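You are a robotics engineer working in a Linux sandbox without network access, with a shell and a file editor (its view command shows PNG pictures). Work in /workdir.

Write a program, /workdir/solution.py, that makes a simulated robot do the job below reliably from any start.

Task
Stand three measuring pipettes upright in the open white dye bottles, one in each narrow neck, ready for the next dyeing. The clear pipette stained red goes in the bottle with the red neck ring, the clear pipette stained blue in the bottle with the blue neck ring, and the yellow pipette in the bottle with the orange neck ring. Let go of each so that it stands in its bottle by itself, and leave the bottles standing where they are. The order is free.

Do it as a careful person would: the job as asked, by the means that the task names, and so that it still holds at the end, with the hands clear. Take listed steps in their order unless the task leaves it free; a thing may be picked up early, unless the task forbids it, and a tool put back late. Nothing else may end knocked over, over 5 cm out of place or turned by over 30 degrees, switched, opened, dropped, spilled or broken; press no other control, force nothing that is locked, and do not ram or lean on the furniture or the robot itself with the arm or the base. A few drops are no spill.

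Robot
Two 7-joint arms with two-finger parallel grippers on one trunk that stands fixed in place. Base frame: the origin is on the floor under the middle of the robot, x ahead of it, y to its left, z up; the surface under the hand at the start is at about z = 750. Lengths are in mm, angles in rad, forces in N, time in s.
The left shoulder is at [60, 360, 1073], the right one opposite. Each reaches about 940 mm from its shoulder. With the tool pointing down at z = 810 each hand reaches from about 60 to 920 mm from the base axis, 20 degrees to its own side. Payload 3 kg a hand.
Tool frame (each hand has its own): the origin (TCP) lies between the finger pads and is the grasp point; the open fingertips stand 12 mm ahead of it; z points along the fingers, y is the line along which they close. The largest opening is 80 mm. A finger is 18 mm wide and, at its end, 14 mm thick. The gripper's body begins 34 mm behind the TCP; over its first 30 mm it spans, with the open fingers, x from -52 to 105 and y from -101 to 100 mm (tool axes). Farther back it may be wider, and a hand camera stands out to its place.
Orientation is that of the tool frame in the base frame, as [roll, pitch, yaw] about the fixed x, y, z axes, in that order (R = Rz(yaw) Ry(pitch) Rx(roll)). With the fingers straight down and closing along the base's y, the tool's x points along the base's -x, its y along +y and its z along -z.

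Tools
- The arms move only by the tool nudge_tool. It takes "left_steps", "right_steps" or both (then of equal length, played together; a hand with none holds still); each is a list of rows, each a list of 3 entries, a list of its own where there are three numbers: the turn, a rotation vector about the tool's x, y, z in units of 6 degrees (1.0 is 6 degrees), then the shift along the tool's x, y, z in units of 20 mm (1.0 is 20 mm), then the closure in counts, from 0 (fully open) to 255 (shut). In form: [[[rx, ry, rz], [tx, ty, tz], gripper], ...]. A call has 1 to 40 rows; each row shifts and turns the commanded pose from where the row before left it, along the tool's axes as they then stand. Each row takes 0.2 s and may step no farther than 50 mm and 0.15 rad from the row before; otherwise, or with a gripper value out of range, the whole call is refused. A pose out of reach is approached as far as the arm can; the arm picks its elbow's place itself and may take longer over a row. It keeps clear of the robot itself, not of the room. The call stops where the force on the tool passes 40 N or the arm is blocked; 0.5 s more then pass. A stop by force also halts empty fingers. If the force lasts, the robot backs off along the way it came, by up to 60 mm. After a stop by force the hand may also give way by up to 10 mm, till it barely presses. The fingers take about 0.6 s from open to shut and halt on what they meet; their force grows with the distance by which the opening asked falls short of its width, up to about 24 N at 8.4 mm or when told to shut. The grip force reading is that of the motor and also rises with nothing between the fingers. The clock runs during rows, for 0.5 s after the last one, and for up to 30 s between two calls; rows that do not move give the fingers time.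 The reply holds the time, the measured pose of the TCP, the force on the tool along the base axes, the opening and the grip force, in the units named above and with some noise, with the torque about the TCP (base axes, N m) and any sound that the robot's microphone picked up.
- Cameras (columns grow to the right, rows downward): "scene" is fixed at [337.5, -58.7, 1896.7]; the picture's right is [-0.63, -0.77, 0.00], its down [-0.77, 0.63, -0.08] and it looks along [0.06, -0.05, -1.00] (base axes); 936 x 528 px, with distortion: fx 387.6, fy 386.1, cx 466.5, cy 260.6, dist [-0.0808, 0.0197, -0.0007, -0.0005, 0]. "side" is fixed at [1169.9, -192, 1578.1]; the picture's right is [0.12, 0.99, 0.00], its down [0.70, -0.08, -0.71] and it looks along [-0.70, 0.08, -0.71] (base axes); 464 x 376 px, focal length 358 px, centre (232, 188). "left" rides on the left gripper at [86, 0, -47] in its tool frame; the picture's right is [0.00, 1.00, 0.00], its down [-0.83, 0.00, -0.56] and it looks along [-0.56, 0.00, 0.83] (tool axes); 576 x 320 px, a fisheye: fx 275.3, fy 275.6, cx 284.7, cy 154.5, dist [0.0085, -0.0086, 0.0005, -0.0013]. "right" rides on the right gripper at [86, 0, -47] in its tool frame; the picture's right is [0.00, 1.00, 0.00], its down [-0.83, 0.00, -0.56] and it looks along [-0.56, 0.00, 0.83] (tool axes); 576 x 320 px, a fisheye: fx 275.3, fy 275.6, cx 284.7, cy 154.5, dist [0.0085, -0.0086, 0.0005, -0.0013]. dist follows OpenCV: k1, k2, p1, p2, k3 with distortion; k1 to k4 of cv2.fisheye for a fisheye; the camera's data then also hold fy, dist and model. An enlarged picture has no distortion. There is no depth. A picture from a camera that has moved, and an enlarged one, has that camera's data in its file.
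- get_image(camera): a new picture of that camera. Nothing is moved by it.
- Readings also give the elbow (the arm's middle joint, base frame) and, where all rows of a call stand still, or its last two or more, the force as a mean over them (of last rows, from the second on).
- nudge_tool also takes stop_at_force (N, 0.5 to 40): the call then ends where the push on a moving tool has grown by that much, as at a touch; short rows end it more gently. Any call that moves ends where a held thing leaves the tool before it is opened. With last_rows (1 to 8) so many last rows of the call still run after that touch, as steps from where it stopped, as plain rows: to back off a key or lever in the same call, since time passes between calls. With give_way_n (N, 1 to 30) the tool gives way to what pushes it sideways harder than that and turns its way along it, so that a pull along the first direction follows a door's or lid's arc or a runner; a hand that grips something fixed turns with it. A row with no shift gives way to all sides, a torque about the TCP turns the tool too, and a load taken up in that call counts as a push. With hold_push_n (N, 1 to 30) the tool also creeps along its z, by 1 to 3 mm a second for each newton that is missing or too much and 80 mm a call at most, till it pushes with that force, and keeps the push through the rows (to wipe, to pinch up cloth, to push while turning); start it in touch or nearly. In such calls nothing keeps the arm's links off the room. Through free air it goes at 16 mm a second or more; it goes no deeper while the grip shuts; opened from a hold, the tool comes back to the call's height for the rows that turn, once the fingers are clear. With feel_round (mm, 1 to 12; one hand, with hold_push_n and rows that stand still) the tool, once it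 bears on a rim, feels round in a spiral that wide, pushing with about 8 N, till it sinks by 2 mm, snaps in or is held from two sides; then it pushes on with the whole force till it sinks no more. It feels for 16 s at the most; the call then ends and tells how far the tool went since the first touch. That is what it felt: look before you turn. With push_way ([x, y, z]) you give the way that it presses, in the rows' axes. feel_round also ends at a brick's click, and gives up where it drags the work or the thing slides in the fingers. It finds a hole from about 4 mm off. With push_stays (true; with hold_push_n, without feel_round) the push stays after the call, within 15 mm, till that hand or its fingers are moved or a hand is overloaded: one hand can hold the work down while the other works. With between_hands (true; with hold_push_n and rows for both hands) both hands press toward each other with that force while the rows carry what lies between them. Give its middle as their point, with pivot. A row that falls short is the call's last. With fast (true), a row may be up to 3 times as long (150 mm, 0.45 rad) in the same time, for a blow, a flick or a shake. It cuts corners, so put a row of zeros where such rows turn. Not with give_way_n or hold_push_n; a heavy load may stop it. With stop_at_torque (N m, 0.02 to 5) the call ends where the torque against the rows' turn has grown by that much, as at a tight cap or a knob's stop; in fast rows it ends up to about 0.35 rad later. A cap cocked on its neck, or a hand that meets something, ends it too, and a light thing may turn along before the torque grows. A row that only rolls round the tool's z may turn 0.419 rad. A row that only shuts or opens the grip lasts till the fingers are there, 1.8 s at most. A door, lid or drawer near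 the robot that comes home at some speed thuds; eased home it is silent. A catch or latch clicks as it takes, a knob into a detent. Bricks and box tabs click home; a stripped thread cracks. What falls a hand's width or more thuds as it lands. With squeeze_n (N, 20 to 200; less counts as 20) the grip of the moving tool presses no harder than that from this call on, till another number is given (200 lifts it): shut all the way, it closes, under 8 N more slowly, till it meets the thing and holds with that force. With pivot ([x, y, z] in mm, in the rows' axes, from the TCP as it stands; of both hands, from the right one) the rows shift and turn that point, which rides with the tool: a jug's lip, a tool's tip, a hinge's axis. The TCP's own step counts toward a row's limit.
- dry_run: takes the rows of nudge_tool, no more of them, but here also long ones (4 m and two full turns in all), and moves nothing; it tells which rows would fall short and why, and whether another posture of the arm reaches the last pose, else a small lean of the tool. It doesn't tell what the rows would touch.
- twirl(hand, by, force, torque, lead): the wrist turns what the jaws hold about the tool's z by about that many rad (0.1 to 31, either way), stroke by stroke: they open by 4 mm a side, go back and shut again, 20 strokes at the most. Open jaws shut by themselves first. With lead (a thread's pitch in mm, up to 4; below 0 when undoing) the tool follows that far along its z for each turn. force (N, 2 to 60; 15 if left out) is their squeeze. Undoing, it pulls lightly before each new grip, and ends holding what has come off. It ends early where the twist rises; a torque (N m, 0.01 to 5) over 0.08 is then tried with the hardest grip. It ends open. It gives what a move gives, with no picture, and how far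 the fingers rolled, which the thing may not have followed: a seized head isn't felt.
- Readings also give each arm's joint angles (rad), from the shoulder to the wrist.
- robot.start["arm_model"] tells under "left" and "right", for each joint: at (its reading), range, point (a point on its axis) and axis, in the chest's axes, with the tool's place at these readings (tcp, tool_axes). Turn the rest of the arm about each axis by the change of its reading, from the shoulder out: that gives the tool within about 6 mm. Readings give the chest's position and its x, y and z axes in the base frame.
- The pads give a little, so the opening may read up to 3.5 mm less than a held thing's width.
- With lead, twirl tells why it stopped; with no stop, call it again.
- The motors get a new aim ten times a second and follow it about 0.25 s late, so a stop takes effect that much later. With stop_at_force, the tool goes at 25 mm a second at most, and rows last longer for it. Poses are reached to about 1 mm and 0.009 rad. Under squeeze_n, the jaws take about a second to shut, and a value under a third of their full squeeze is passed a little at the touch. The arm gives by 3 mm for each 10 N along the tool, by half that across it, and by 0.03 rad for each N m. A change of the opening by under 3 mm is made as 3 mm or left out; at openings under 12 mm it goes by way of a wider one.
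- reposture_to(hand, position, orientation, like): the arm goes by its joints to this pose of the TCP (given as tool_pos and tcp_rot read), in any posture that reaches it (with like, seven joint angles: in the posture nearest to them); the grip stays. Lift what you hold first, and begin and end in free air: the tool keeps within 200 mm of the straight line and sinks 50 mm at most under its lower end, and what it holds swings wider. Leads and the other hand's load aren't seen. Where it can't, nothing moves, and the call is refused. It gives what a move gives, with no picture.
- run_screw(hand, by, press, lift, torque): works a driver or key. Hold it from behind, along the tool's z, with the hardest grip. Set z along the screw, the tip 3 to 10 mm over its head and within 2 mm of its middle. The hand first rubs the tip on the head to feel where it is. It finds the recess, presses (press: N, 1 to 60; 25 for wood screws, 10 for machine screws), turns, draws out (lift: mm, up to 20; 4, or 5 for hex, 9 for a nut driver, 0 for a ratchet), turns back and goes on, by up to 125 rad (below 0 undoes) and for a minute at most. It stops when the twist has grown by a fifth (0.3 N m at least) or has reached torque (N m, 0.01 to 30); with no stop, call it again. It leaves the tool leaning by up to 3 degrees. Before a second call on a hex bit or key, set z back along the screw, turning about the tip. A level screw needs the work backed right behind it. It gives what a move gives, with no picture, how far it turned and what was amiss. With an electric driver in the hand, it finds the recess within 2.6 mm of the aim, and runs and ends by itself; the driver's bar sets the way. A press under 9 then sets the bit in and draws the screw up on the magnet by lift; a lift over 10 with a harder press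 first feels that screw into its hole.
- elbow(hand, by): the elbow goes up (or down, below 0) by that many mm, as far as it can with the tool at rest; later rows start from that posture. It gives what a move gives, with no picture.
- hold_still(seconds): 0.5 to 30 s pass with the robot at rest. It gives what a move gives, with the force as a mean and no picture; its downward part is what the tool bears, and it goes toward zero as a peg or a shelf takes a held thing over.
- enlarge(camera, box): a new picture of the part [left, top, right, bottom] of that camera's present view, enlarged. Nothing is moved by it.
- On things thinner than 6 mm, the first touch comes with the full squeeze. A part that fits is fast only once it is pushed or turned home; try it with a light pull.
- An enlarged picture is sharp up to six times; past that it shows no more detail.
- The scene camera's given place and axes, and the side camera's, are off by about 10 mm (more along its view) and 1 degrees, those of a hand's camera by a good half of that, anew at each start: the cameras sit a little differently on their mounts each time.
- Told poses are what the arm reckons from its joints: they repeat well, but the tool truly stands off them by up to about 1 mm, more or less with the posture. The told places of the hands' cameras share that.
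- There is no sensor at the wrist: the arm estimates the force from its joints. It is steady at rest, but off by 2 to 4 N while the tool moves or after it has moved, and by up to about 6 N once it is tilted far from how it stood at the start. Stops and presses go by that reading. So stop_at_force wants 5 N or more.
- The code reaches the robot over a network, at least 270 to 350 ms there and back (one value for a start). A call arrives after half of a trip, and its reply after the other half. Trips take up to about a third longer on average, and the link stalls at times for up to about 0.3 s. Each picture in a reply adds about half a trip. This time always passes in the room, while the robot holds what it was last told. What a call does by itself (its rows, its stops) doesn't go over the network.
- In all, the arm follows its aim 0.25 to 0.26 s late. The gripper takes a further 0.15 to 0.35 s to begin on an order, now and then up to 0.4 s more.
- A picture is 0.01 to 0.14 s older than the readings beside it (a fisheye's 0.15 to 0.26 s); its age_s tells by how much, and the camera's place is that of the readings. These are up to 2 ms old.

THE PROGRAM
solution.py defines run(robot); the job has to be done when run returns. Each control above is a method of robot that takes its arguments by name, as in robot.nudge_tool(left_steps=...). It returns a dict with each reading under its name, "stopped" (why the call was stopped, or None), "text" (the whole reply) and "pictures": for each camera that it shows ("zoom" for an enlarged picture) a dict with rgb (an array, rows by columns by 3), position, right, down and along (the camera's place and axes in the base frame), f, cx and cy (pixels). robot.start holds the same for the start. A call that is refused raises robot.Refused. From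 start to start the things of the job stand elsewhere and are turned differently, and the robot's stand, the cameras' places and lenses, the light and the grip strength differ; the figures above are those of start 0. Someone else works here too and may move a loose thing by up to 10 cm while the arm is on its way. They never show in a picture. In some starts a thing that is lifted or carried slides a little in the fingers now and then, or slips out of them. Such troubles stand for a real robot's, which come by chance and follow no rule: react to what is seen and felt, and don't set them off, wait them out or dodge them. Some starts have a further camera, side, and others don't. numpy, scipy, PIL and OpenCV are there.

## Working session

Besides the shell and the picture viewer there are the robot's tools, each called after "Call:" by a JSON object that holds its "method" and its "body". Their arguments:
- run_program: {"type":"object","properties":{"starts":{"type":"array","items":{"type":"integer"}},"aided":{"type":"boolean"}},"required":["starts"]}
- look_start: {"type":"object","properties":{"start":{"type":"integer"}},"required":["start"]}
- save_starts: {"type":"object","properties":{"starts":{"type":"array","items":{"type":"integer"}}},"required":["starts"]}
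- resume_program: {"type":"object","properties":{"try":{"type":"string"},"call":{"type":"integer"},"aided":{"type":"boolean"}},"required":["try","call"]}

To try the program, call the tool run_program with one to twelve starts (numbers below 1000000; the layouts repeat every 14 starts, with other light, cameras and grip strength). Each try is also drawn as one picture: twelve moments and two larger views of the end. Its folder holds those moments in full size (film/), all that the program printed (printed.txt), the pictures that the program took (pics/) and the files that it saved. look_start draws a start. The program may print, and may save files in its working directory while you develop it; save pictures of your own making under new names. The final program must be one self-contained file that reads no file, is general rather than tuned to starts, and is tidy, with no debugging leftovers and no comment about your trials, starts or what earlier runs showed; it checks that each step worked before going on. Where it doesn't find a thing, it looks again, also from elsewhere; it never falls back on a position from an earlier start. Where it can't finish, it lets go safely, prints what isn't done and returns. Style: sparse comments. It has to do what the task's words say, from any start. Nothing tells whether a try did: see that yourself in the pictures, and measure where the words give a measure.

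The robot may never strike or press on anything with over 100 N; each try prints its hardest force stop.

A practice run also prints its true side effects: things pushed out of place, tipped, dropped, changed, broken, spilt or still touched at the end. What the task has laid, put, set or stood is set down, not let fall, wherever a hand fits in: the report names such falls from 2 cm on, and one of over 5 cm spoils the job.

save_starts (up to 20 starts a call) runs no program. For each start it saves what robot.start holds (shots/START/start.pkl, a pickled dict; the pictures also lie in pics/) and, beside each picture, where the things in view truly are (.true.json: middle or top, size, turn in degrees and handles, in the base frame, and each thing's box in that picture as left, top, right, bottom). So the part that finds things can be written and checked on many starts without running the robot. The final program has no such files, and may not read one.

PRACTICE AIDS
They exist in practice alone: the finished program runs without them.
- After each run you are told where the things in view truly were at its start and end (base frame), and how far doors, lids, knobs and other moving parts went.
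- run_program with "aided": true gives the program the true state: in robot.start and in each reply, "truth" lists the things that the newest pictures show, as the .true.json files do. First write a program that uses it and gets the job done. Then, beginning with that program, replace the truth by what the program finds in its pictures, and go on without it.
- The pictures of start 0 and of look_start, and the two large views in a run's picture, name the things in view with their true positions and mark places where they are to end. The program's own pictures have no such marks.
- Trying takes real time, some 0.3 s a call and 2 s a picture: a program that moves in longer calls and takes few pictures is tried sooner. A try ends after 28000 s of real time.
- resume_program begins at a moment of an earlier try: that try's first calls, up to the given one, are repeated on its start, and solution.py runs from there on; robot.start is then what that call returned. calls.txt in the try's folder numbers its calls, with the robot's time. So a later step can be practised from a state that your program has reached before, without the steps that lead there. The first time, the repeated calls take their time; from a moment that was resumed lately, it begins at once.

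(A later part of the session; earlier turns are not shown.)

View /workdir/runs/027_start323/film.png

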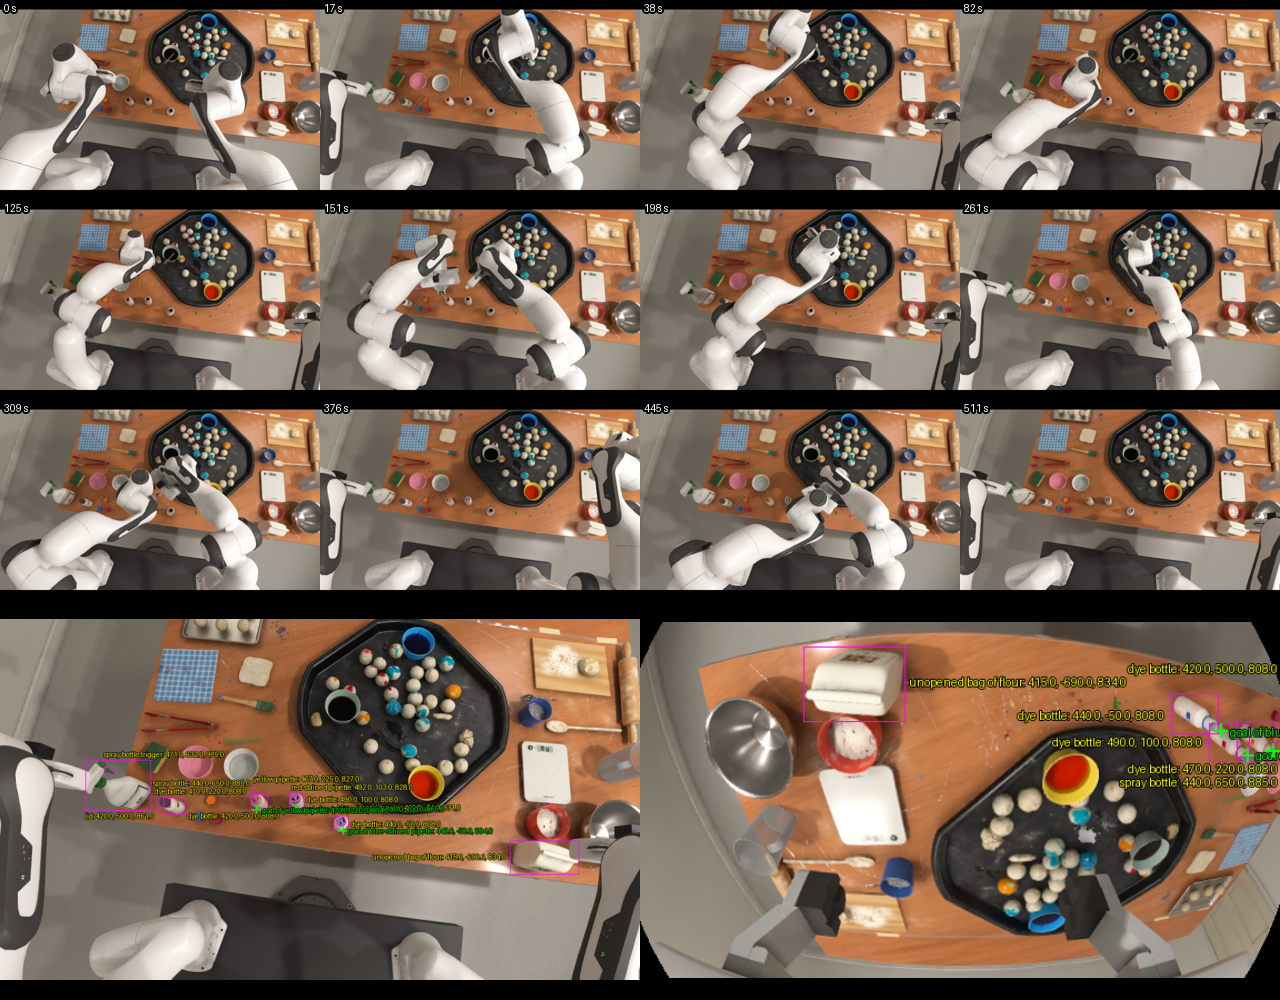

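Call:
{"method": "run_program", "body": {"starts": [332,333,334,335,346,349,351,352,353,354], "aided": false}}

```text
start 332: the program ran to its end; ended at 531 s after 188 calls; force stops 0; side effects: none; picture: runs/028_start332/film.png
truly, at the start (base frame, mm): red-stained pipette middle [807.0, 1.0, 801.0], turned 154.0 degrees; dye bottle middle [490.0, 100.0, 808.0], turned 90.0 degrees; blue-stained pipette middle [922.0, -186.0, 800.0], turned 93.0 degrees; dye bottle middle [440.0, -50.0, 808.0], turned 90.0 degrees; yellow pipette middle [654.0, 183.0, 755.0], turned 1.0 degrees; dye bottle middle [470.0, 220.0, 808.0], turned 90.0 degrees; plastic bowl middle [585.0, 300.0, 777.0], turned 90.0 degrees; green pipette middle [687.0, 318.0, 755.0], turned 101.0 degrees; lid middle [420.0, 500.0, 861.0], turned 84.0 degrees; lid middle [460.0, 390.0, 758.0], turned 90.0 degrees; plastic bowl middle [575.0, 455.0, 777.0], turned 90.0 degrees; lid middle [400.0, 360.0, 758.0], turned 90.0 degrees; orange-dotted dough ball middle [655.0, -180.0, 774.0], turned 90.0 degrees; plastic bowl middle [610.0, -310.0, 780.0], turned 90.0 degrees; lid middle [400.0, 420.0, 758.0], turned 90.0 degrees; orange-flecked dough ball middle [675.0, -268.0, 774.0], turned 90.0 degrees
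truly, at the end (base frame, mm): red-stained pipette middle [490.0, 99.0, 828.0], turned -76.0 degrees; dye bottle middle [490.0, 100.0, 808.0], turned 90.0 degrees; blue-stained pipette middle [439.0, -49.0, 832.0], turned 2.0 degrees; dye bottle middle [440.0, -50.0, 808.0], turned 90.0 degrees; yellow pipette middle [469.0, 221.0, 828.0], turned -109.0 degrees; dye bottle middle [470.0, 220.0, 808.0], turned 90.0 degrees; spray bottle trigger middle [472.0, 632.0, 975.0], turned to -0.0 degrees (shut 0.0, open 20.0); lid middle [420.0, 500.0, 861.0], turned 84.0 degrees; spray bottle middle [440.0, 650.0, 885.0], turned 150.0 degrees; unopened bag of flour middle [415.0, -690.0, 834.0], turned 82.0 degrees; dye bottle middle [420.0, 500.0, 808.0], turned 84.0 degrees
truly, parts that move: spray bottle trigger turns from 0 (shut) to 20 (open) degrees: -0 at the start, -0 to -0 on the way, -0 at the end; yellow pipette bulb slides from 0 (shut) to 6 (open) mm: -0 at the start, -0 to 6 on the way, -0 at the end; red-stained pipette bulb slides from 0 (shut) to 6 (open) mm: -0 at the start, -0 to 6 on the way, -0 at the end; green pipette bulb slides from 0 (shut) to 6 (open) mm: -0 at the start, -0 to -0 on the way, -0 at the end; blue-stained pipette bulb slides from 0 (shut) to 6 (open) mm: -0 at the start, -0 to 2.4 on the way, -0 at the end

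start 333: the program ran to its end; ended at 518 s after 183 calls; force stops 0; side effects: none; picture: runs/028_start333/film.png
truly, at the start (base frame, mm): red-stained pipette middle [707.0, 1.0, 801.0], turned 154.0 degrees; dye bottle middle [390.0, 100.0, 808.0], turned 90.0 degrees; blue-stained pipette middle [822.0, -186.0, 800.0], turned 93.0 degrees; dye bottle middle [340.0, -50.0, 808.0], turned 90.0 degrees; yellow pipette middle [503.0, 195.0, 755.0], turned 14.0 degrees; dye bottle middle [370.0, 220.0, 808.0], turned 90.0 degrees; orange-dotted dough ball middle [555.0, -180.0, 774.0], turned 90.0 degrees; orange-flecked dough ball middle [575.0, -268.0, 774.0], turned 90.0 degrees; split dough ball middle [621.0, -119.0, 774.0], turned 90.0 degrees; plastic bowl middle [510.0, -310.0, 780.0], turned 90.0 degrees; blue-patched dough ball middle [622.0, -251.0, 775.0], turned 90.0 degrees; plastic bowl middle [485.0, 300.0, 777.0], turned 90.0 degrees; scrap of dried leaf middle [358.0, -218.0, 752.0], turned 90.0 degrees; dented dough ball middle [580.0, -379.0, 776.0], turned 90.0 degrees; dark dried chickpea middle [363.0, -302.0, 753.0], turned 90.0 degrees; orange and pink dough ball middle [721.0, -81.0, 775.0], turned 90.0 degrees
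truly, at the end (base frame, mm): red-stained pipette middle [389.0, 103.0, 828.0], turned 171.0 degrees; dye bottle middle [390.0, 100.0, 808.0], turned 90.0 degrees; blue-stained pipette middle [338.0, -49.0, 830.0], turned 23.0 degrees; dye bottle middle [340.0, -50.0, 808.0], turned 90.0 degrees; yellow pipette middle [373.0, 225.0, 827.0], turned -118.0 degrees; dye bottle middle [370.0, 220.0, 808.0], turned 90.0 degrees; spray bottle trigger middle [372.0, 632.0, 975.0], turned to -0.0 degrees (shut 0.0, open 20.0); lid middle [320.0, 500.0, 861.0], turned 84.0 degrees; spray bottle middle [340.0, 650.0, 885.0], turned 150.0 degrees
truly, parts that move: spray bottle trigger turns from 0 (shut) to 20 (open) degrees: -0 at the start, -0 to -0 on the way, -0 at the end; yellow pipette bulb slides from 0 (shut) to 6 (open) mm: -0 at the start, -0 to 6 on the way, -0 at the end; green pipette bulb slides from 0 (shut) to 6 (open) mm: -0 at the start, -0 to -0 on the way, -0 at the end; red-stained pipette bulb slides from 0 (shut) to 6 (open) mm: -0 at the start, -0 to 6 on the way, -0 at the end; blue-stained pipette bulb slides from 0 (shut) to 6 (open) mm: -0 at the start, -0 to 6 on the way, -0 at the end

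start 334: the program ran to its end; ended at 519 s after 179 calls; force stops 0; side effects: none; picture: runs/028_start334/film.png
truly, at the start (base frame, mm): red-stained pipette middle [757.0, 1.0, 801.0], turned 154.0 degrees; dye bottle middle [440.0, 100.0, 808.0], turned 90.0 degrees; blue-stained pipette middle [872.0, -186.0, 800.0], turned 93.0 degrees; dye bottle middle [390.0, -50.0, 808.0], turned 90.0 degrees; yellow pipette middle [333.0, 179.0, 755.0], turned -82.0 degrees; dye bottle middle [420.0, 220.0, 808.0], turned 90.0 degrees; plastic bowl middle [560.0, -310.0, 780.0], turned 90.0 degrees; orange-dotted dough ball middle [605.0, -180.0, 774.0], turned 90.0 degrees; orange-flecked dough ball middle [625.0, -268.0, 774.0], turned 90.0 degrees; scrap of dried leaf middle [408.0, -218.0, 752.0], turned 90.0 degrees; blue-patched dough ball middle [672.0, -251.0, 775.0], turned 90.0 degrees; dark dried chickpea middle [401.0, -321.0, 754.0], turned 90.0 degrees; split dough ball middle [671.0, -119.0, 774.0], turned 90.0 degrees; dented dough ball middle [630.0, -379.0, 776.0], turned 90.0 degrees; dark dried chickpea middle [494.0, -441.0, 754.0], turned 90.0 degrees; plastic bowl middle [535.0, 300.0, 777.0], turned 90.0 degrees
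truly, at the end (base frame, mm): red-stained pipette middle [441.0, 104.0, 828.0], turned 90.0 degrees; dye bottle middle [440.0, 100.0, 808.0], turned 90.0 degrees; blue-stained pipette middle [394.0, -50.0, 831.0], turned 158.0 degrees; dye bottle middle [390.0, -50.0, 808.0], turned 90.0 degrees; yellow pipette middle [425.0, 218.0, 827.0], turned 163.0 degrees; dye bottle middle [420.0, 220.0, 808.0], turned 90.0 degrees; spray bottle trigger middle [422.0, 632.0, 975.0], turned to -0.0 degrees (shut 0.0, open 20.0); lid middle [370.0, 500.0, 861.0], turned 84.0 degrees; spray bottle middle [390.0, 650.0, 885.0], turned 150.0 degrees; dye bottle middle [370.0, 500.0, 808.0], turned 84.0 degrees; unopened bag of flour middle [365.0, -690.0, 834.0], turned 82.0 degrees
truly, parts that move: yellow pipette bulb slides from 0 (shut) to 6 (open) mm: -0 at the start, -0 to 6 on the way, -0 at the end; spray bottle trigger turns from 0 (shut) to 20 (open) degrees: -0 at the start, -0 to -0 on the way, -0 at the end; red-stained pipette bulb slides from 0 (shut) to 6 (open) mm: -0 at the start, -0 to 6 on the way, -0 at the end; blue-stained pipette bulb slides from 0 (shut) to 6 (open) mm: -0 at the start, -0 to 4.3 on the way, -0 at the end; green pipette bulb slides from 0 (shut) to 6 (open) mm: -0 at the start, -0 to -0 on the way, -0 at the end

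start 335: the program ran to its end; ended at 501 s after 183 calls; force stops 0; side effects: none; picture: runs/028_start335/film.png
truly, at the start (base frame, mm): red-stained pipette middle [807.0, 2.0, 801.0], turned 154.0 degrees; dye bottle middle [490.0, 100.0, 808.0], turned 90.0 degrees; blue-stained pipette middle [922.0, -185.0, 800.0], turned 93.0 degrees; dye bottle middle [440.0, -50.0, 808.0], turned 90.0 degrees; yellow pipette middle [736.0, 221.0, 755.0], turned 0.0 degrees; dye bottle middle [470.0, 220.0, 808.0], turned 90.0 degrees; spray bottle trigger middle [471.0, 632.0, 975.0], turned to -0.0 degrees (shut 0.0, open 20.0); lid middle [420.0, 500.0, 861.0], turned 84.0 degrees; orange-dotted dough ball middle [655.0, -180.0, 774.0], turned 90.0 degrees; plastic bowl middle [585.0, 300.0, 777.0], turned 90.0 degrees; orange-flecked dough ball middle [675.0, -268.0, 774.0], turned 90.0 degrees; plastic bowl middle [610.0, -310.0, 780.0], turned 90.0 degrees; blue-patched dough ball middle [722.0, -251.0, 775.0], turned 90.0 degrees; plastic bowl middle [575.0, 455.0, 777.0], turned 90.0 degrees; split dough ball middle [721.0, -119.0, 774.0], turned 90.0 degrees; green pipette middle [687.0, 318.0, 755.0], turned 101.0 degrees
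truly, at the end (base frame, mm): red-stained pipette middle [493.0, 100.0, 828.0], turned -46.0 degrees; dye bottle middle [490.0, 100.0, 808.0], turned 90.0 degrees; blue-stained pipette middle [439.0, -48.0, 832.0], turned 4.0 degrees; dye bottle middle [440.0, -50.0, 808.0], turned 90.0 degrees; yellow pipette middle [469.0, 226.0, 827.0], turned -69.0 degrees; dye bottle middle [470.0, 220.0, 808.0], turned 90.0 degrees; spray bottle trigger middle [471.0, 632.0, 975.0], turned to -0.0 degrees (shut 0.0, open 20.0); lid middle [420.0, 500.0, 861.0], turned 84.0 degrees; spray bottle middle [440.0, 650.0, 885.0], turned 150.0 degrees; dye bottle middle [420.0, 500.0, 808.0], turned 84.0 degrees; unopened bag of flour middle [415.0, -690.0, 834.0], turned 82.0 degrees
truly, parts that move: spray bottle trigger turns from 0 (shut) to 20 (open) degrees: -0 at the start, -0 to -0 on the way, -0 at the end; red-stained pipette bulb slides from 0 (shut) to 6 (open) mm: -0 at the start, -0 to 6 on the way, -0 at the end; yellow pipette bulb slides from 0 (shut) to 6 (open) mm: -0 at the start, -0 to 6 on the way, -0 at the end; green pipette bulb slides from 0 (shut) to 6 (open) mm: -0 at the start, -0 to -0 on the way, -0 at the end; blue-stained pipette bulb slides from 0 (shut) to 6 (open) mm: -0 at the start, -0 to 1.9 on the way, -0 at the end; kitchen scale tare button slides from 0 (shut) to 2 (open) mm: -0 at the start, -0 to -0 on the way, -0 at the end

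start 346: the program ran to its end; ended at 517 s after 187 calls; force stops 0; side effects: none; picture: runs/028_start346/film.png
truly, at the start (base frame, mm): red-stained pipette middle [807.0, 2.0, 801.0], turned 154.0 degrees; dye bottle middle [490.0, 100.0, 808.0], turned 90.0 degrees; blue-stained pipette middle [922.0, -185.0, 800.0], turned 93.0 degrees; dye bottle middle [440.0, -50.0, 808.0], turned 90.0 degrees; yellow pipette middle [654.0, 183.0, 755.0], turned 1.0 degrees; dye bottle middle [470.0, 220.0, 808.0], turned 90.0 degrees; orange-dotted dough ball middle [655.0, -180.0, 774.0], turned 90.0 degrees; scrap of dried leaf middle [458.0, -218.0, 752.0], turned 90.0 degrees; plastic bowl middle [610.0, -310.0, 780.0], turned 90.0 degrees; orange-flecked dough ball middle [675.0, -268.0, 774.0], turned 90.0 degrees; split dough ball middle [721.0, -119.0, 774.0], turned 90.0 degrees; blue-patched dough ball middle [722.0, -251.0, 775.0], turned 90.0 degrees; dark dried chickpea middle [451.0, -320.0, 754.0], turned 90.0 degrees; lid middle [420.0, 500.0, 861.0], turned 84.0 degrees; plastic bowl middle [585.0, 300.0, 777.0], turned 90.0 degrees; lid middle [400.0, 360.0, 758.0], turned 90.0 degrees
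truly, at the end (base frame, mm): red-stained pipette middle [490.0, 103.0, 828.0], turned 152.0 degrees; dye bottle middle [490.0, 100.0, 808.0], turned 90.0 degrees; blue-stained pipette middle [441.0, -47.0, 833.0], turned -51.0 degrees; dye bottle middle [440.0, -50.0, 808.0], turned 90.0 degrees; yellow pipette middle [468.0, 225.0, 827.0], turned -74.0 degrees; dye bottle middle [470.0, 220.0, 808.0], turned 90.0 degrees; spray bottle trigger middle [471.0, 632.0, 975.0], turned to -0.0 degrees (shut 0.0, open 20.0); lid middle [420.0, 500.0, 861.0], turned 84.0 degrees; spray bottle middle [440.0, 650.0, 885.0], turned 150.0 degrees; unopened bag of flour middle [415.0, -690.0, 834.0], turned 82.0 degrees; dye bottle middle [420.0, 500.0, 808.0], turned 84.0 degrees
truly, parts that move: spray bottle trigger turns from 0 (shut) to 20 (open) degrees: -0 at the start, -0 to -0 on the way, -0 at the end; yellow pipette bulb slides from 0 (shut) to 6 (open) mm: -0 at the start, -0 to 6 on the way, -0 at the end; red-stained pipette bulb slides from 0 (shut) to 6 (open) mm: -0 at the start, -0 to 6 on the way, -0 at the end; green pipette bulb slides from 0 (shut) to 6 (open) mm: -0 at the start, -0 to -0 on the way, -0 at the end; blue-stained pipette bulb slides from 0 (shut) to 6 (open) mm: -0 at the start, -0 to 1.6 on the way, -0 at the end; kitchen scale tare button slides from 0 (shut) to 2 (open) mm: -0 at the start, -0 to -0 on the way, -0 at the end

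start 349: the program ran to its end; ended at 539 s after 192 calls; force stops 0; side effects: none; picture: runs/028_start349/film.png
truly, at the start (base frame, mm): red-stained pipette middle [807.0, 2.0, 801.0], turned 154.0 degrees; dye bottle middle [490.0, 100.0, 808.0], turned 90.0 degrees; blue-stained pipette middle [922.0, -185.0, 800.0], turned 93.0 degrees; dye bottle middle [440.0, -50.0, 808.0], turned 90.0 degrees; yellow pipette middle [736.0, 221.0, 755.0], turned 0.0 degrees; dye bottle middle [470.0, 220.0, 808.0], turned 90.0 degrees; plastic bowl middle [585.0, 300.0, 777.0], turned 90.0 degrees; orange-dotted dough ball middle [655.0, -180.0, 774.0], turned 90.0 degrees; plastic bowl middle [610.0, -310.0, 780.0], turned 90.0 degrees; orange-flecked dough ball middle [675.0, -268.0, 774.0], turned 90.0 degrees; scrap of dried leaf middle [458.0, -218.0, 752.0], turned 90.0 degrees; green pipette middle [687.0, 318.0, 755.0], turned 101.0 degrees; blue-patched dough ball middle [722.0, -251.0, 775.0], turned 90.0 degrees; dark dried chickpea middle [463.0, -302.0, 753.0], turned 90.0 degrees; dark dried chickpea middle [451.0, -320.0, 754.0], turned 90.0 degrees; split dough ball middle [721.0, -119.0, 774.0], turned 90.0 degrees
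truly, at the end (base frame, mm): red-stained pipette middle [491.0, 101.0, 828.0], turned -14.0 degrees; dye bottle middle [490.0, 100.0, 808.0], turned 90.0 degrees; blue-stained pipette middle [441.0, -50.0, 833.0], turned 124.0 degrees; dye bottle middle [440.0, -50.0, 808.0], turned 90.0 degrees; dye bottle middle [470.0, 220.0, 808.0], turned 90.0 degrees; spray bottle trigger middle [471.0, 632.0, 975.0], turned to -0.0 degrees (shut 0.0, open 20.0); lid middle [420.0, 500.0, 861.0], turned 84.0 degrees; spray bottle middle [440.0, 650.0, 885.0], turned 150.0 degrees; dye bottle middle [420.0, 500.0, 808.0], turned 84.0 degrees; unopened bag of flour middle [415.0, -690.0, 834.0], turned 82.0 degrees
truly, parts that move: spray bottle trigger turns from 0 (shut) to 20 (open) degrees: -0 at the start, -0 to -0 on the way, -0 at the end; red-stained pipette bulb slides from 0 (shut) to 6 (open) mm: -0 at the start, -0 to 6 on the way, -0 at the end; blue-stained pipette bulb slides from 0 (shut) to 6 (open) mm: -0 at the start, -0 to 1.1 on the way, -0 at the end; yellow pipette bulb slides from 0 (shut) to 6 (open) mm: -0 at the start, -0 to 6.1 on the way, -0 at the end; green pipette bulb slides from 0 (shut) to 6 (open) mm: -0 at the start, -0 to -0 on the way, -0 at the end

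start 351: the program ran to its end; ended at 702 s after 239 calls; force stops 0; side effects: none; picture: runs/028_start351/film.png
truly, at the start (base frame, mm): red-stained pipette middle [807.0, 1.0, 801.0], turned 154.0 degrees; dye bottle middle [490.0, 100.0, 808.0], turned 90.0 degrees; blue-stained pipette middle [922.0, -186.0, 800.0], turned 93.0 degrees; dye bottle middle [440.0, -50.0, 808.0], turned 90.0 degrees; yellow pipette middle [649.0, 183.0, 755.0], turned 4.0 degrees; dye bottle middle [470.0, 220.0, 808.0], turned 90.0 degrees; lid middle [420.0, 500.0, 861.0], turned 84.0 degrees; orange-dotted dough ball middle [655.0, -180.0, 774.0], turned 90.0 degrees; plastic bowl middle [610.0, -310.0, 780.0], turned 90.0 degrees; orange-flecked dough ball middle [675.0, -268.0, 774.0], turned 90.0 degrees; scrap of dried leaf middle [458.0, -218.0, 752.0], turned 90.0 degrees; spray bottle trigger middle [472.0, 632.0, 975.0], turned to -0.0 degrees (shut 0.0, open 20.0); plastic bowl middle [585.0, 300.0, 777.0], turned 90.0 degrees; blue-patched dough ball middle [722.0, -251.0, 775.0], turned 90.0 degrees; split dough ball middle [721.0, -119.0, 774.0], turned 90.0 degrees; dark dried chickpea middle [451.0, -321.0, 754.0], turned 90.0 degrees
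truly, at the end (base frame, mm): red-stained pipette middle [490.0, 101.0, 828.0], turned 163.0 degrees; dye bottle middle [490.0, 100.0, 808.0], turned 90.0 degrees; blue-stained pipette middle [438.0, -47.0, 831.0], turned -21.0 degrees; dye bottle middle [440.0, -50.0, 808.0], turned 90.0 degrees; yellow pipette middle [469.0, 226.0, 827.0], turned -81.0 degrees; dye bottle middle [470.0, 220.0, 808.0], turned 90.0 degrees; spray bottle trigger middle [472.0, 632.0, 975.0], turned to -0.0 degrees (shut 0.0, open 20.0); lid middle [420.0, 500.0, 861.0], turned 84.0 degrees; spray bottle middle [440.0, 650.0, 885.0], turned 150.0 degrees; unopened bag of flour middle [415.0, -690.0, 834.0], turned 82.0 degrees; dye bottle middle [420.0, 500.0, 808.0], turned 84.0 degrees
truly, parts that move: spray bottle trigger turns from 0 (shut) to 20 (open) degrees: -0 at the start, -0 to -0 on the way, -0 at the end; yellow pipette bulb slides from 0 (shut) to 6 (open) mm: -0 at the start, -0 to 6 on the way, -0 at the end; red-stained pipette bulb slides from 0 (shut) to 6 (open) mm: -0 at the start, -0 to 6 on the way, -0 at the end; green pipette bulb slides from 0 (shut) to 6 (open) mm: -0 at the start, -0 to -0 on the way, -0 at the end; blue-stained pipette bulb slides from 0 (shut) to 6 (open) mm: -0 at the start, -0 to 3.3 on the way, -0 at the end; kitchen scale tare button slides from 0 (shut) to 2 (open) mm: -0 at the start, -0 to -0 on the way, -0 at the end
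red pipette: the other hand does not reach the bulb
blue pipette: the other hand does not reach the bulb

start 352: the program ran to its end; ended at 552 s after 191 calls; force stops 0; side effects: none; picture: runs/028_start352/film.png
truly, at the start (base frame, mm): red-stained pipette middle [757.0, 2.0, 801.0], turned 154.0 degrees; dye bottle middle [440.0, 100.0, 808.0], turned 90.0 degrees; blue-stained pipette middle [872.0, -185.0, 800.0], turned 93.0 degrees; dye bottle middle [390.0, -50.0, 808.0], turned 90.0 degrees; yellow pipette middle [579.0, 213.0, 755.0], turned -177.0 degrees; dye bottle middle [420.0, 220.0, 808.0], turned 90.0 degrees; lid middle [370.0, 500.0, 861.0], turned 84.0 degrees; plastic bowl middle [535.0, 300.0, 777.0], turned 90.0 degrees; orange-dotted dough ball middle [605.0, -180.0, 774.0], turned 90.0 degrees; orange-flecked dough ball middle [625.0, -268.0, 774.0], turned 90.0 degrees; blue-patched dough ball middle [672.0, -251.0, 775.0], turned 90.0 degrees; lid middle [410.0, 390.0, 758.0], turned 90.0 degrees; plastic bowl middle [560.0, -310.0, 780.0], turned 90.0 degrees; spray bottle trigger middle [421.0, 632.0, 975.0], turned to -0.0 degrees (shut 0.0, open 20.0); yellow pipette bulb middle [525.0, 206.0, 757.0], slid to -0.0 (shut 0.0, open 6.0); lid middle [350.0, 360.0, 758.0], turned 90.0 degrees
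truly, at the end (base frame, mm): red-stained pipette middle [438.0, 99.0, 827.0], turned 40.0 degrees; dye bottle middle [440.0, 100.0, 808.0], turned 90.0 degrees; blue-stained pipette middle [389.0, -50.0, 831.0], turned 19.0 degrees; dye bottle middle [390.0, -50.0, 808.0], turned 90.0 degrees; dye bottle middle [420.0, 220.0, 808.0], turned 90.0 degrees; spray bottle trigger middle [421.0, 632.0, 975.0], turned to -0.0 degrees (shut 0.0, open 20.0); lid middle [370.0, 500.0, 861.0], turned 84.0 degrees; spray bottle middle [390.0, 650.0, 885.0], turned 150.0 degrees; unopened bag of flour middle [365.0, -690.0, 834.0], turned 82.0 degrees; dye bottle middle [370.0, 500.0, 808.0], turned 84.0 degrees
truly, parts that move: spray bottle trigger turns from 0 (shut) to 20 (open) degrees: -0 at the start, -0 to -0 on the way, -0 at the end; yellow pipette bulb slides from 0 (shut) to 6 (open) mm: -0 at the start, -0 to -0 on the way, -0 at the end; red-stained pipette bulb slides from 0 (shut) to 6 (open) mm: -0 at the start, -0 to 6 on the way, -0 at the end; blue-stained pipette bulb slides from 0 (shut) to 6 (open) mm: -0 at the start, -0 to 2.9 on the way, -0 at the end; green pipette bulb slides from 0 (shut) to 6 (open) mm: -0 at the start, -0 to -0 on the way, -0 at the end

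start 353: the program ran to its end; ended at 569 s after 201 calls; force stops 0; side effects: none; picture: runs/028_start353/film.png
truly, at the start (base frame, mm): red-stained pipette middle [757.0, 2.0, 801.0], turned 154.0 degrees; dye bottle middle [440.0, 100.0, 808.0], turned 90.0 degrees; blue-stained pipette middle [872.0, -185.0, 800.0], turned 93.0 degrees; dye bottle middle [390.0, -50.0, 808.0], turned 90.0 degrees; yellow pipette middle [343.0, 158.0, 755.0], turned -62.0 degrees; dye bottle middle [420.0, 220.0, 808.0], turned 90.0 degrees; plastic bowl middle [535.0, 300.0, 777.0], turned 90.0 degrees; lid middle [370.0, 500.0, 861.0], turned 84.0 degrees; lid middle [410.0, 390.0, 758.0], turned 90.0 degrees; lid middle [350.0, 360.0, 758.0], turned 90.0 degrees; plastic bowl middle [560.0, -310.0, 780.0], turned 90.0 degrees; orange-flecked dough ball middle [625.0, -268.0, 774.0], turned 90.0 degrees; orange-dotted dough ball middle [605.0, -180.0, 774.0], turned 90.0 degrees; blue-patched dough ball middle [672.0, -251.0, 775.0], turned 90.0 degrees; spray bottle trigger middle [421.0, 632.0, 975.0], turned to -0.0 degrees (shut 0.0, open 20.0); plastic bowl middle [525.0, 455.0, 777.0], turned 90.0 degrees
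truly, at the end (base frame, mm): red-stained pipette middle [441.0, 101.0, 828.0], turned 45.0 degrees; dye bottle middle [440.0, 100.0, 808.0], turned 90.0 degrees; blue-stained pipette middle [390.0, -45.0, 831.0], turned -92.0 degrees; dye bottle middle [390.0, -50.0, 808.0], turned 90.0 degrees; yellow pipette middle [423.0, 221.0, 828.0], turned 25.0 degrees; dye bottle middle [420.0, 220.0, 808.0], turned 90.0 degrees; spray bottle trigger middle [421.0, 632.0, 975.0], turned to -0.0 degrees (shut 0.0, open 20.0); lid middle [370.0, 500.0, 861.0], turned 84.0 degrees; spray bottle middle [390.0, 650.0, 885.0], turned 150.0 degrees; dye bottle middle [370.0, 500.0, 808.0], turned 84.0 degrees; unopened bag of flour middle [365.0, -690.0, 834.0], turned 82.0 degrees
truly, parts that move: spray bottle trigger turns from 0 (shut) to 20 (open) degrees: -0 at the start, -0 to -0 on the way, -0 at the end; yellow pipette bulb slides from 0 (shut) to 6 (open) mm: -0 at the start, -0 to -0 on the way, -0 at the end; red-stained pipette bulb slides from 0 (shut) to 6 (open) mm: -0 at the start, -0 to 6 on the way, -0 at the end; blue-stained pipette bulb slides from 0 (shut) to 6 (open) mm: -0 at the start, -0 to 6 on the way, -0 at the end; green pipette bulb slides from 0 (shut) to 6 (open) mm: -0 at the start, -0 to -0 on the way, -0 at the end

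start 354: the program ran to its end; ended at 531 s after 189 calls; force stops 0; side effects: none; picture: runs/028_start354/film.png
truly, at the start (base frame, mm): red-stained pipette middle [757.0, 1.0, 801.0], turned 154.0 degrees; dye bottle middle [440.0, 100.0, 808.0], turned 90.0 degrees; blue-stained pipette middle [872.0, -186.0, 800.0], turned 93.0 degrees; dye bottle middle [390.0, -50.0, 808.0], turned 90.0 degrees; yellow pipette middle [581.0, 191.0, 755.0], turned -169.0 degrees; dye bottle middle [420.0, 220.0, 808.0], turned 90.0 degrees; orange-dotted dough ball middle [605.0, -180.0, 774.0], turned 90.0 degrees; plastic bowl middle [535.0, 300.0, 777.0], turned 90.0 degrees; split dough ball middle [671.0, -119.0, 774.0], turned 90.0 degrees; orange-flecked dough ball middle [625.0, -268.0, 774.0], turned 90.0 degrees; plastic bowl middle [560.0, -310.0, 780.0], turned 90.0 degrees; blue-patched dough ball middle [672.0, -251.0, 775.0], turned 90.0 degrees; scrap of dried leaf middle [408.0, -218.0, 752.0], turned 90.0 degrees; lid middle [370.0, 500.0, 861.0], turned 84.0 degrees; green pipette middle [637.0, 318.0, 755.0], turned 101.0 degrees; dented dough ball middle [630.0, -379.0, 776.0], turned 90.0 degrees
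truly, at the end (base frame, mm): red-stained pipette middle [444.0, 102.0, 828.0], turned -31.0 degrees; dye bottle middle [440.0, 100.0, 808.0], turned 90.0 degrees; blue-stained pipette middle [389.0, -48.0, 831.0], turned -35.0 degrees; dye bottle middle [390.0, -50.0, 808.0], turned 90.0 degrees; yellow pipette middle [422.0, 225.0, 827.0], turned -112.0 degrees; dye bottle middle [420.0, 220.0, 808.0], turned 90.0 degrees; spray bottle trigger middle [422.0, 632.0, 975.0], turned to -0.0 degrees (shut 0.0, open 20.0); lid middle [370.0, 500.0, 861.0], turned 84.0 degrees; spray bottle middle [390.0, 650.0, 885.0], turned 150.0 degrees; dye bottle middle [370.0, 500.0, 808.0], turned 84.0 degrees; unopened bag of flour middle [365.0, -690.0, 834.0], turned 82.0 degrees
truly, parts that move: spray bottle trigger turns from 0 (shut) to 20 (open) degrees: -0 at the start, -0 to -0 on the way, -0 at the end; red-stained pipette bulb slides from 0 (shut) to 6 (open) mm: -0 at the start, -0 to 6 on the way, -0 at the end; blue-stained pipette bulb slides from 0 (shut) to 6 (open) mm: -0 at the start, -0 to 3.4 on the way, -0 at the end; yellow pipette bulb slides from 0 (shut) to 6 (open) mm: -0 at the start, -0 to 6 on the way, -0 at the end; green pipette bulb slides from 0 (shut) to 6 (open) mm: -0 at the start, -0 to -0 on the way, -0 at the end
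```

View /workdir/v/a.png

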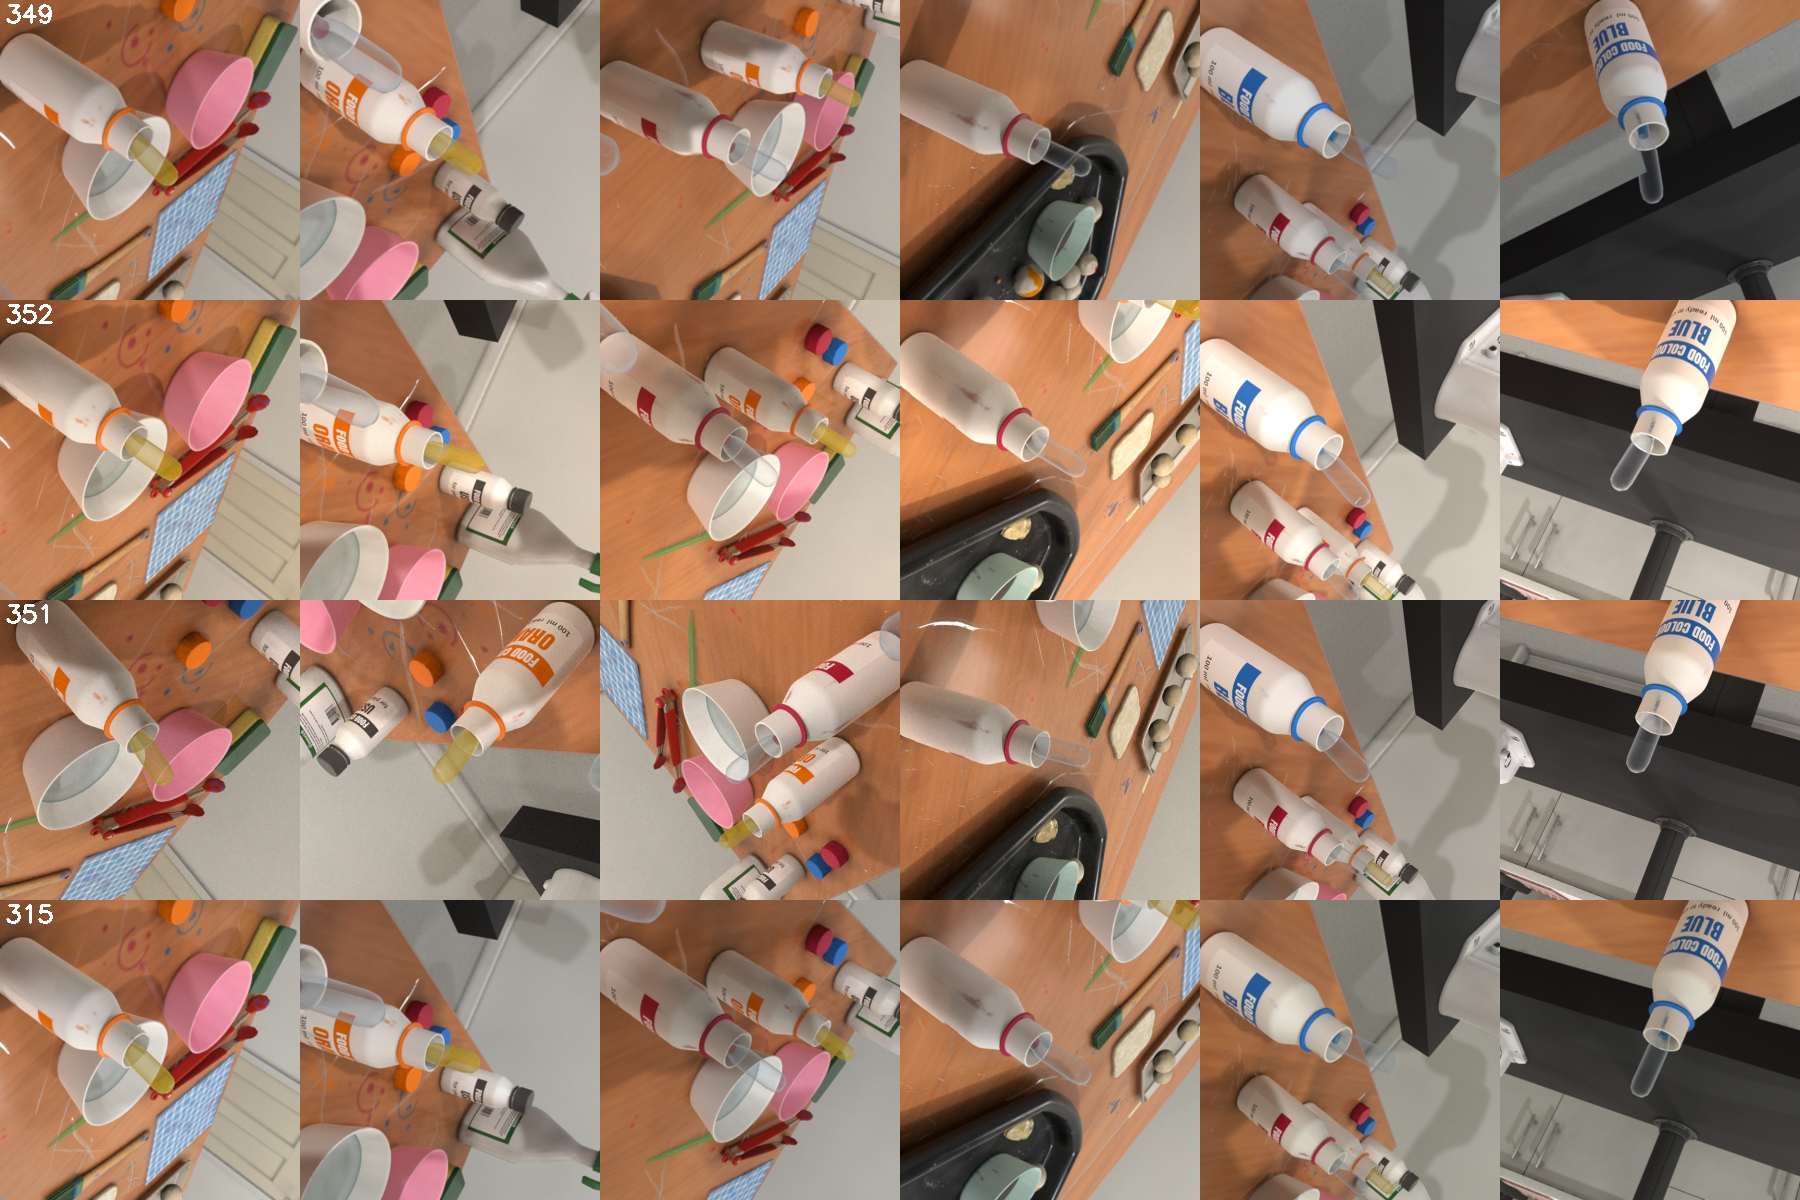

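```bash
cd /workdir && cp solution.py final_v2.py && cat dev_tail.py | head -120; sed -n 95,150p runs/028_start351/calls.txt | cut -c1-200
```

```text
# ================= development log
import pickle, time, traceback
LOG = []
class Spy:
    def __init__(s, robot): s.r = robot; s.truth = {}; s.t = 0; s.n = 0; s.last = robot.start; s.note(robot.start)
    def note(s, r):
        s.t = r.get('t', s.t)
        for t in r.get('truth', []): s.truth[t['name'] + (str(round(t['centre'][1] / 1000)) if 0 else '')] = t
    def __getattr__(s, k):
        a = getattr(s.r, k)
        if k in ('start', 'Refused'): return a
        def f(**kw):
            try: r = a(**kw)
            except s.r.Refused as e:
                say('  REFUSED', k, e, {x: np.round(y, 2).tolist() for x, y in kw.items() if x in ('position', 'like')}, 'from', s.last['left_joint angles'], s.last['right_joint angles'], kw.get('hand')); raise
            s.note(r); s.n += 1; s.last = r if 't' in r and 'left_tool_pos' in r else s.last; s.any = r
            if r.get('stopped'): say('  stopped', k, str(r['stopped'])[:150])
            return r
        return f
SPY = None
NOTES = open('notes.txt', 'w')
def say(*a):
    with np.printoptions(precision=1, suppress=True, linewidth=200):
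        print('[%3d %4.0fs]' % (SPY.n, SPY.t), *a, file=NOTES, flush=True)
def pack(v):
    return dict(jpg=cv2.imencode('.png', v.raw[..., ::-1])[1], f=v.f, centre=v.centre, told=v.told, told_axes=v.told_axes, tool=v.tool,
                opening=v.opening, error=v.camera.error.copy(), gains=v.camera.gains.copy(), truth=getattr(v, 'truth', None))
def keep(kind, views, **kw):
    pickle.dump(dict(kind=kind, call=SPY.n, views=[pack(v) for v in views], **kw), open('log_%03d_%s.pkl' % (SPY.n, kind), 'wb'))
def rs(r): return '%.2f m=%s a=%s' % (r.score, np.round(r.middle, 1), np.round(r.axis, 3).tolist())
def rt(r): return (r.middle, r.axis, r.score)
def wrap(owner, name, after):
    get = (lambda: owner[name]) if isinstance(owner, dict) else (lambda: getattr(owner, name))
    f = get()
    def g(*a, **k):
        t = time.process_time()
        try: r = f(*a, **k)
        except Setback as e: say(name, 'SETBACK', e); raise
        after(r, time.process_time() - t, *a, **k); return r
    g.__name__ = name
    if isinstance(owner, dict): owner[name] = g
    else: setattr(owner, name, g)
G = globals()
wrap(Body, 'snap', lambda r, t, *a, **k: setattr(r, 'truth', SPY.any.get('truth')))
wrap(G, 'find_rods', lambda r, t, views, near=None: (keep('rods', views, near=near, rods=[rt(x) for x in r]), say('find_rods %.0fs' % t, len(views), ' | '.join('%.2f %s %s' % (x.score, x.middle.round(), np.round(list(stains(views, x).values()), 2).tolist()) for x in r[:5] if x.score > 0.22))))
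wrap(G, 'find_bottles', lambda r, t, views: say('bottles', {k: v.round(1).tolist() for k, v in r.items()}))
wrap(G, 'fit_load', lambda r, t, views, arm: (keep('load', views, p=arm.p, R=arm.R, prior=rt(arm.load), load=rt(r)), say('fit_load %.1fs' % t, arm.side, rs(r), 'shift %.1f' % r.distance(arm.load), 'w %.1f' % arm.width, 'base', r.from_tool(arm.p, arm.R).middle, 'each', np.round([rate_rod([v], r.from_tool(arm.p, arm.R), free_part(OUTLINE, r)) for v in views], 2).tolist())))
wrap(G, 'fit_standing', lambda r, t, views, rim: (keep('standing', views, rim=rim, rod=rt(r)), say('fit_standing', rs(r))))
wrap(G, 'stray', lambda r, t, view, rod, outline: (keep('stray', [view], rod=rt(rod), outline=outline), say('stray %.1f score %.2f' % (r, fit_rod([view], rod, ((1.2, 0.8), (0.5, 0.3)), outline).score))))
wrap(G, 'fit_bottle', lambda r, t, views, rim, reach=2.0: len(views) == 1 and say('bottle check', r[0] - rim, '%.2f' % r[1]))
def _there(r, t, self, arm, rod):
    say('still_there', r)
LASTVIEW = [None]
wrap(Body, 'snap', lambda r, t, *a, **k: LASTVIEW.__setitem__(0, r))
wrap(Observer, 'still_there', _there)
def _grip(r, t, self, rod, colour):
    arm, g, q = r
    say('plan_grip %.0fs' % t, arm.side, 'u=%d a=%.0f flip=%d roll=%.0f open=%.0f cost %.2f' % (g.kind[0], np.degrees(g.kind[1]), g.kind[2], np.degrees(np.arcsin(g.R[2, 1])), g.opening, g.cost), g.p, rs(rod))
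wrap(Planner, 'plan_grip', _grip)
wrap(Observer, 'locate', lambda r, t, self, c: pickle.dump(dict(measured=self.terrain.measured.astype(np.float16), bottles=self.terrain.bottles, work=self.terrain.work, filled=self.terrain.filled, rod=rt(r), colour=c), open('terr_%03d.pkl' % SPY.n, 'wb')))
wrap(Body, 'slide', lambda r, t, self, arm, p, *a, **k: say('  slide', arm.side, r, arm.p, 'err', arm.p - p, 'F', SPY.last[arm.side + '_ft_force']))
wrap(Body, 'grip', lambda r, t, self, arm, o: say('  grip', arm.side, o, arm.width))
wrap(Body, 'go', lambda r, t, self, arm, *a, **k: r or say('  go failed', arm.side))
wrap(Job, 'hover', lambda r, t, self, arm, rim: say('hover', arm.side, '%.0fs cost %.2f depth %.1f' % (t, r.cost, r.depth), 'z', np.round(r.R[:, 2], 2).tolist()))
wrap(Observer, 'watch', lambda r, t, *a, **k: keep('watch', r))
wrap(Job, 'come_in', lambda r, t, self, arm, p, R, q, *a: say('come_in', arm.side, p, 'z', np.round(R[:, 2], 2).tolist(), 'x', np.round(R[:, 0], 2).tolist()))
wrap(Job, 'aim', lambda r, t, *a: say('way', r))
for n in ('survey', 'pick', 'offer', 'hand_over', 'stand', 'put_down', 'recover'):
    wrap(Job, n, lambda r, t, *a, n=n: say(n, 'done', *[x for x in a[1:] if isinstance(x, str)]))
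_run = run
def run(robot):
    global SPY
    SPY = Spy(robot)
    try: _run(SPY)
    except Exception: say(traceback.format_exc()); raise
    say('end')
95 291.8 s reposture_to
96 293.5 s nudge_tool
97 297.6 s reposture_to
98 298.0 s enlarge
99 301.1 s reposture_to
100 301.5 s enlarge
101 304.0 s nudge_tool
102 304.4 s enlarge
103 307.5 s nudge_tool
104 307.9 s enlarge
105 310.5 s nudge_tool
106 313.3 s reposture_to
107 328.5 s reposture_to
108 335.0 s nudge_tool
109 336.7 s nudge_tool
110 339.0 s nudge_tool
111 341.9 s reposture_to
112 344.8 s reposture_to
113 347.6 s reposture_to
114 348.0 s enlarge
115 352.2 s reposture_to
116 352.6 s enlarge
117 355.8 s reposture_to
118 356.2 s enlarge
119 359.2 s reposture_to
120 359.6 s enlarge
121 365.7 s reposture_to
122 366.1 s enlarge
123 369.8 s reposture_to
124 370.1 s enlarge
125 394.9 s reposture_to
126 405.4 s nudge_tool
127 408.4 s reposture_to
128 410.6 s reposture_to
129 415.0 s nudge_tool
130 415.5 s enlarge
131 418.6 s nudge_tool
132 422.8 s nudge_tool
133 423.9 s nudge_tool
134 427.1 s nudge_tool
135 429.3 s nudge_tool
136 432.3 s reposture_to
137 436.9 s reposture_to
138 438.6 s nudge_tool
139 442.8 s reposture_to
140 443.1 s enlarge
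141 446.4 s reposture_to
142 446.8 s enlarge
143 449.2 s nudge_tool
144 449.6 s enlarge
145 452.6 s nudge_tool
146 453.0 s enlarge
147 456.2 s nudge_tool
148 458.2 s reposture_to
149 462.4 s nudge_tool
150 466.1 s nudge_tool
```

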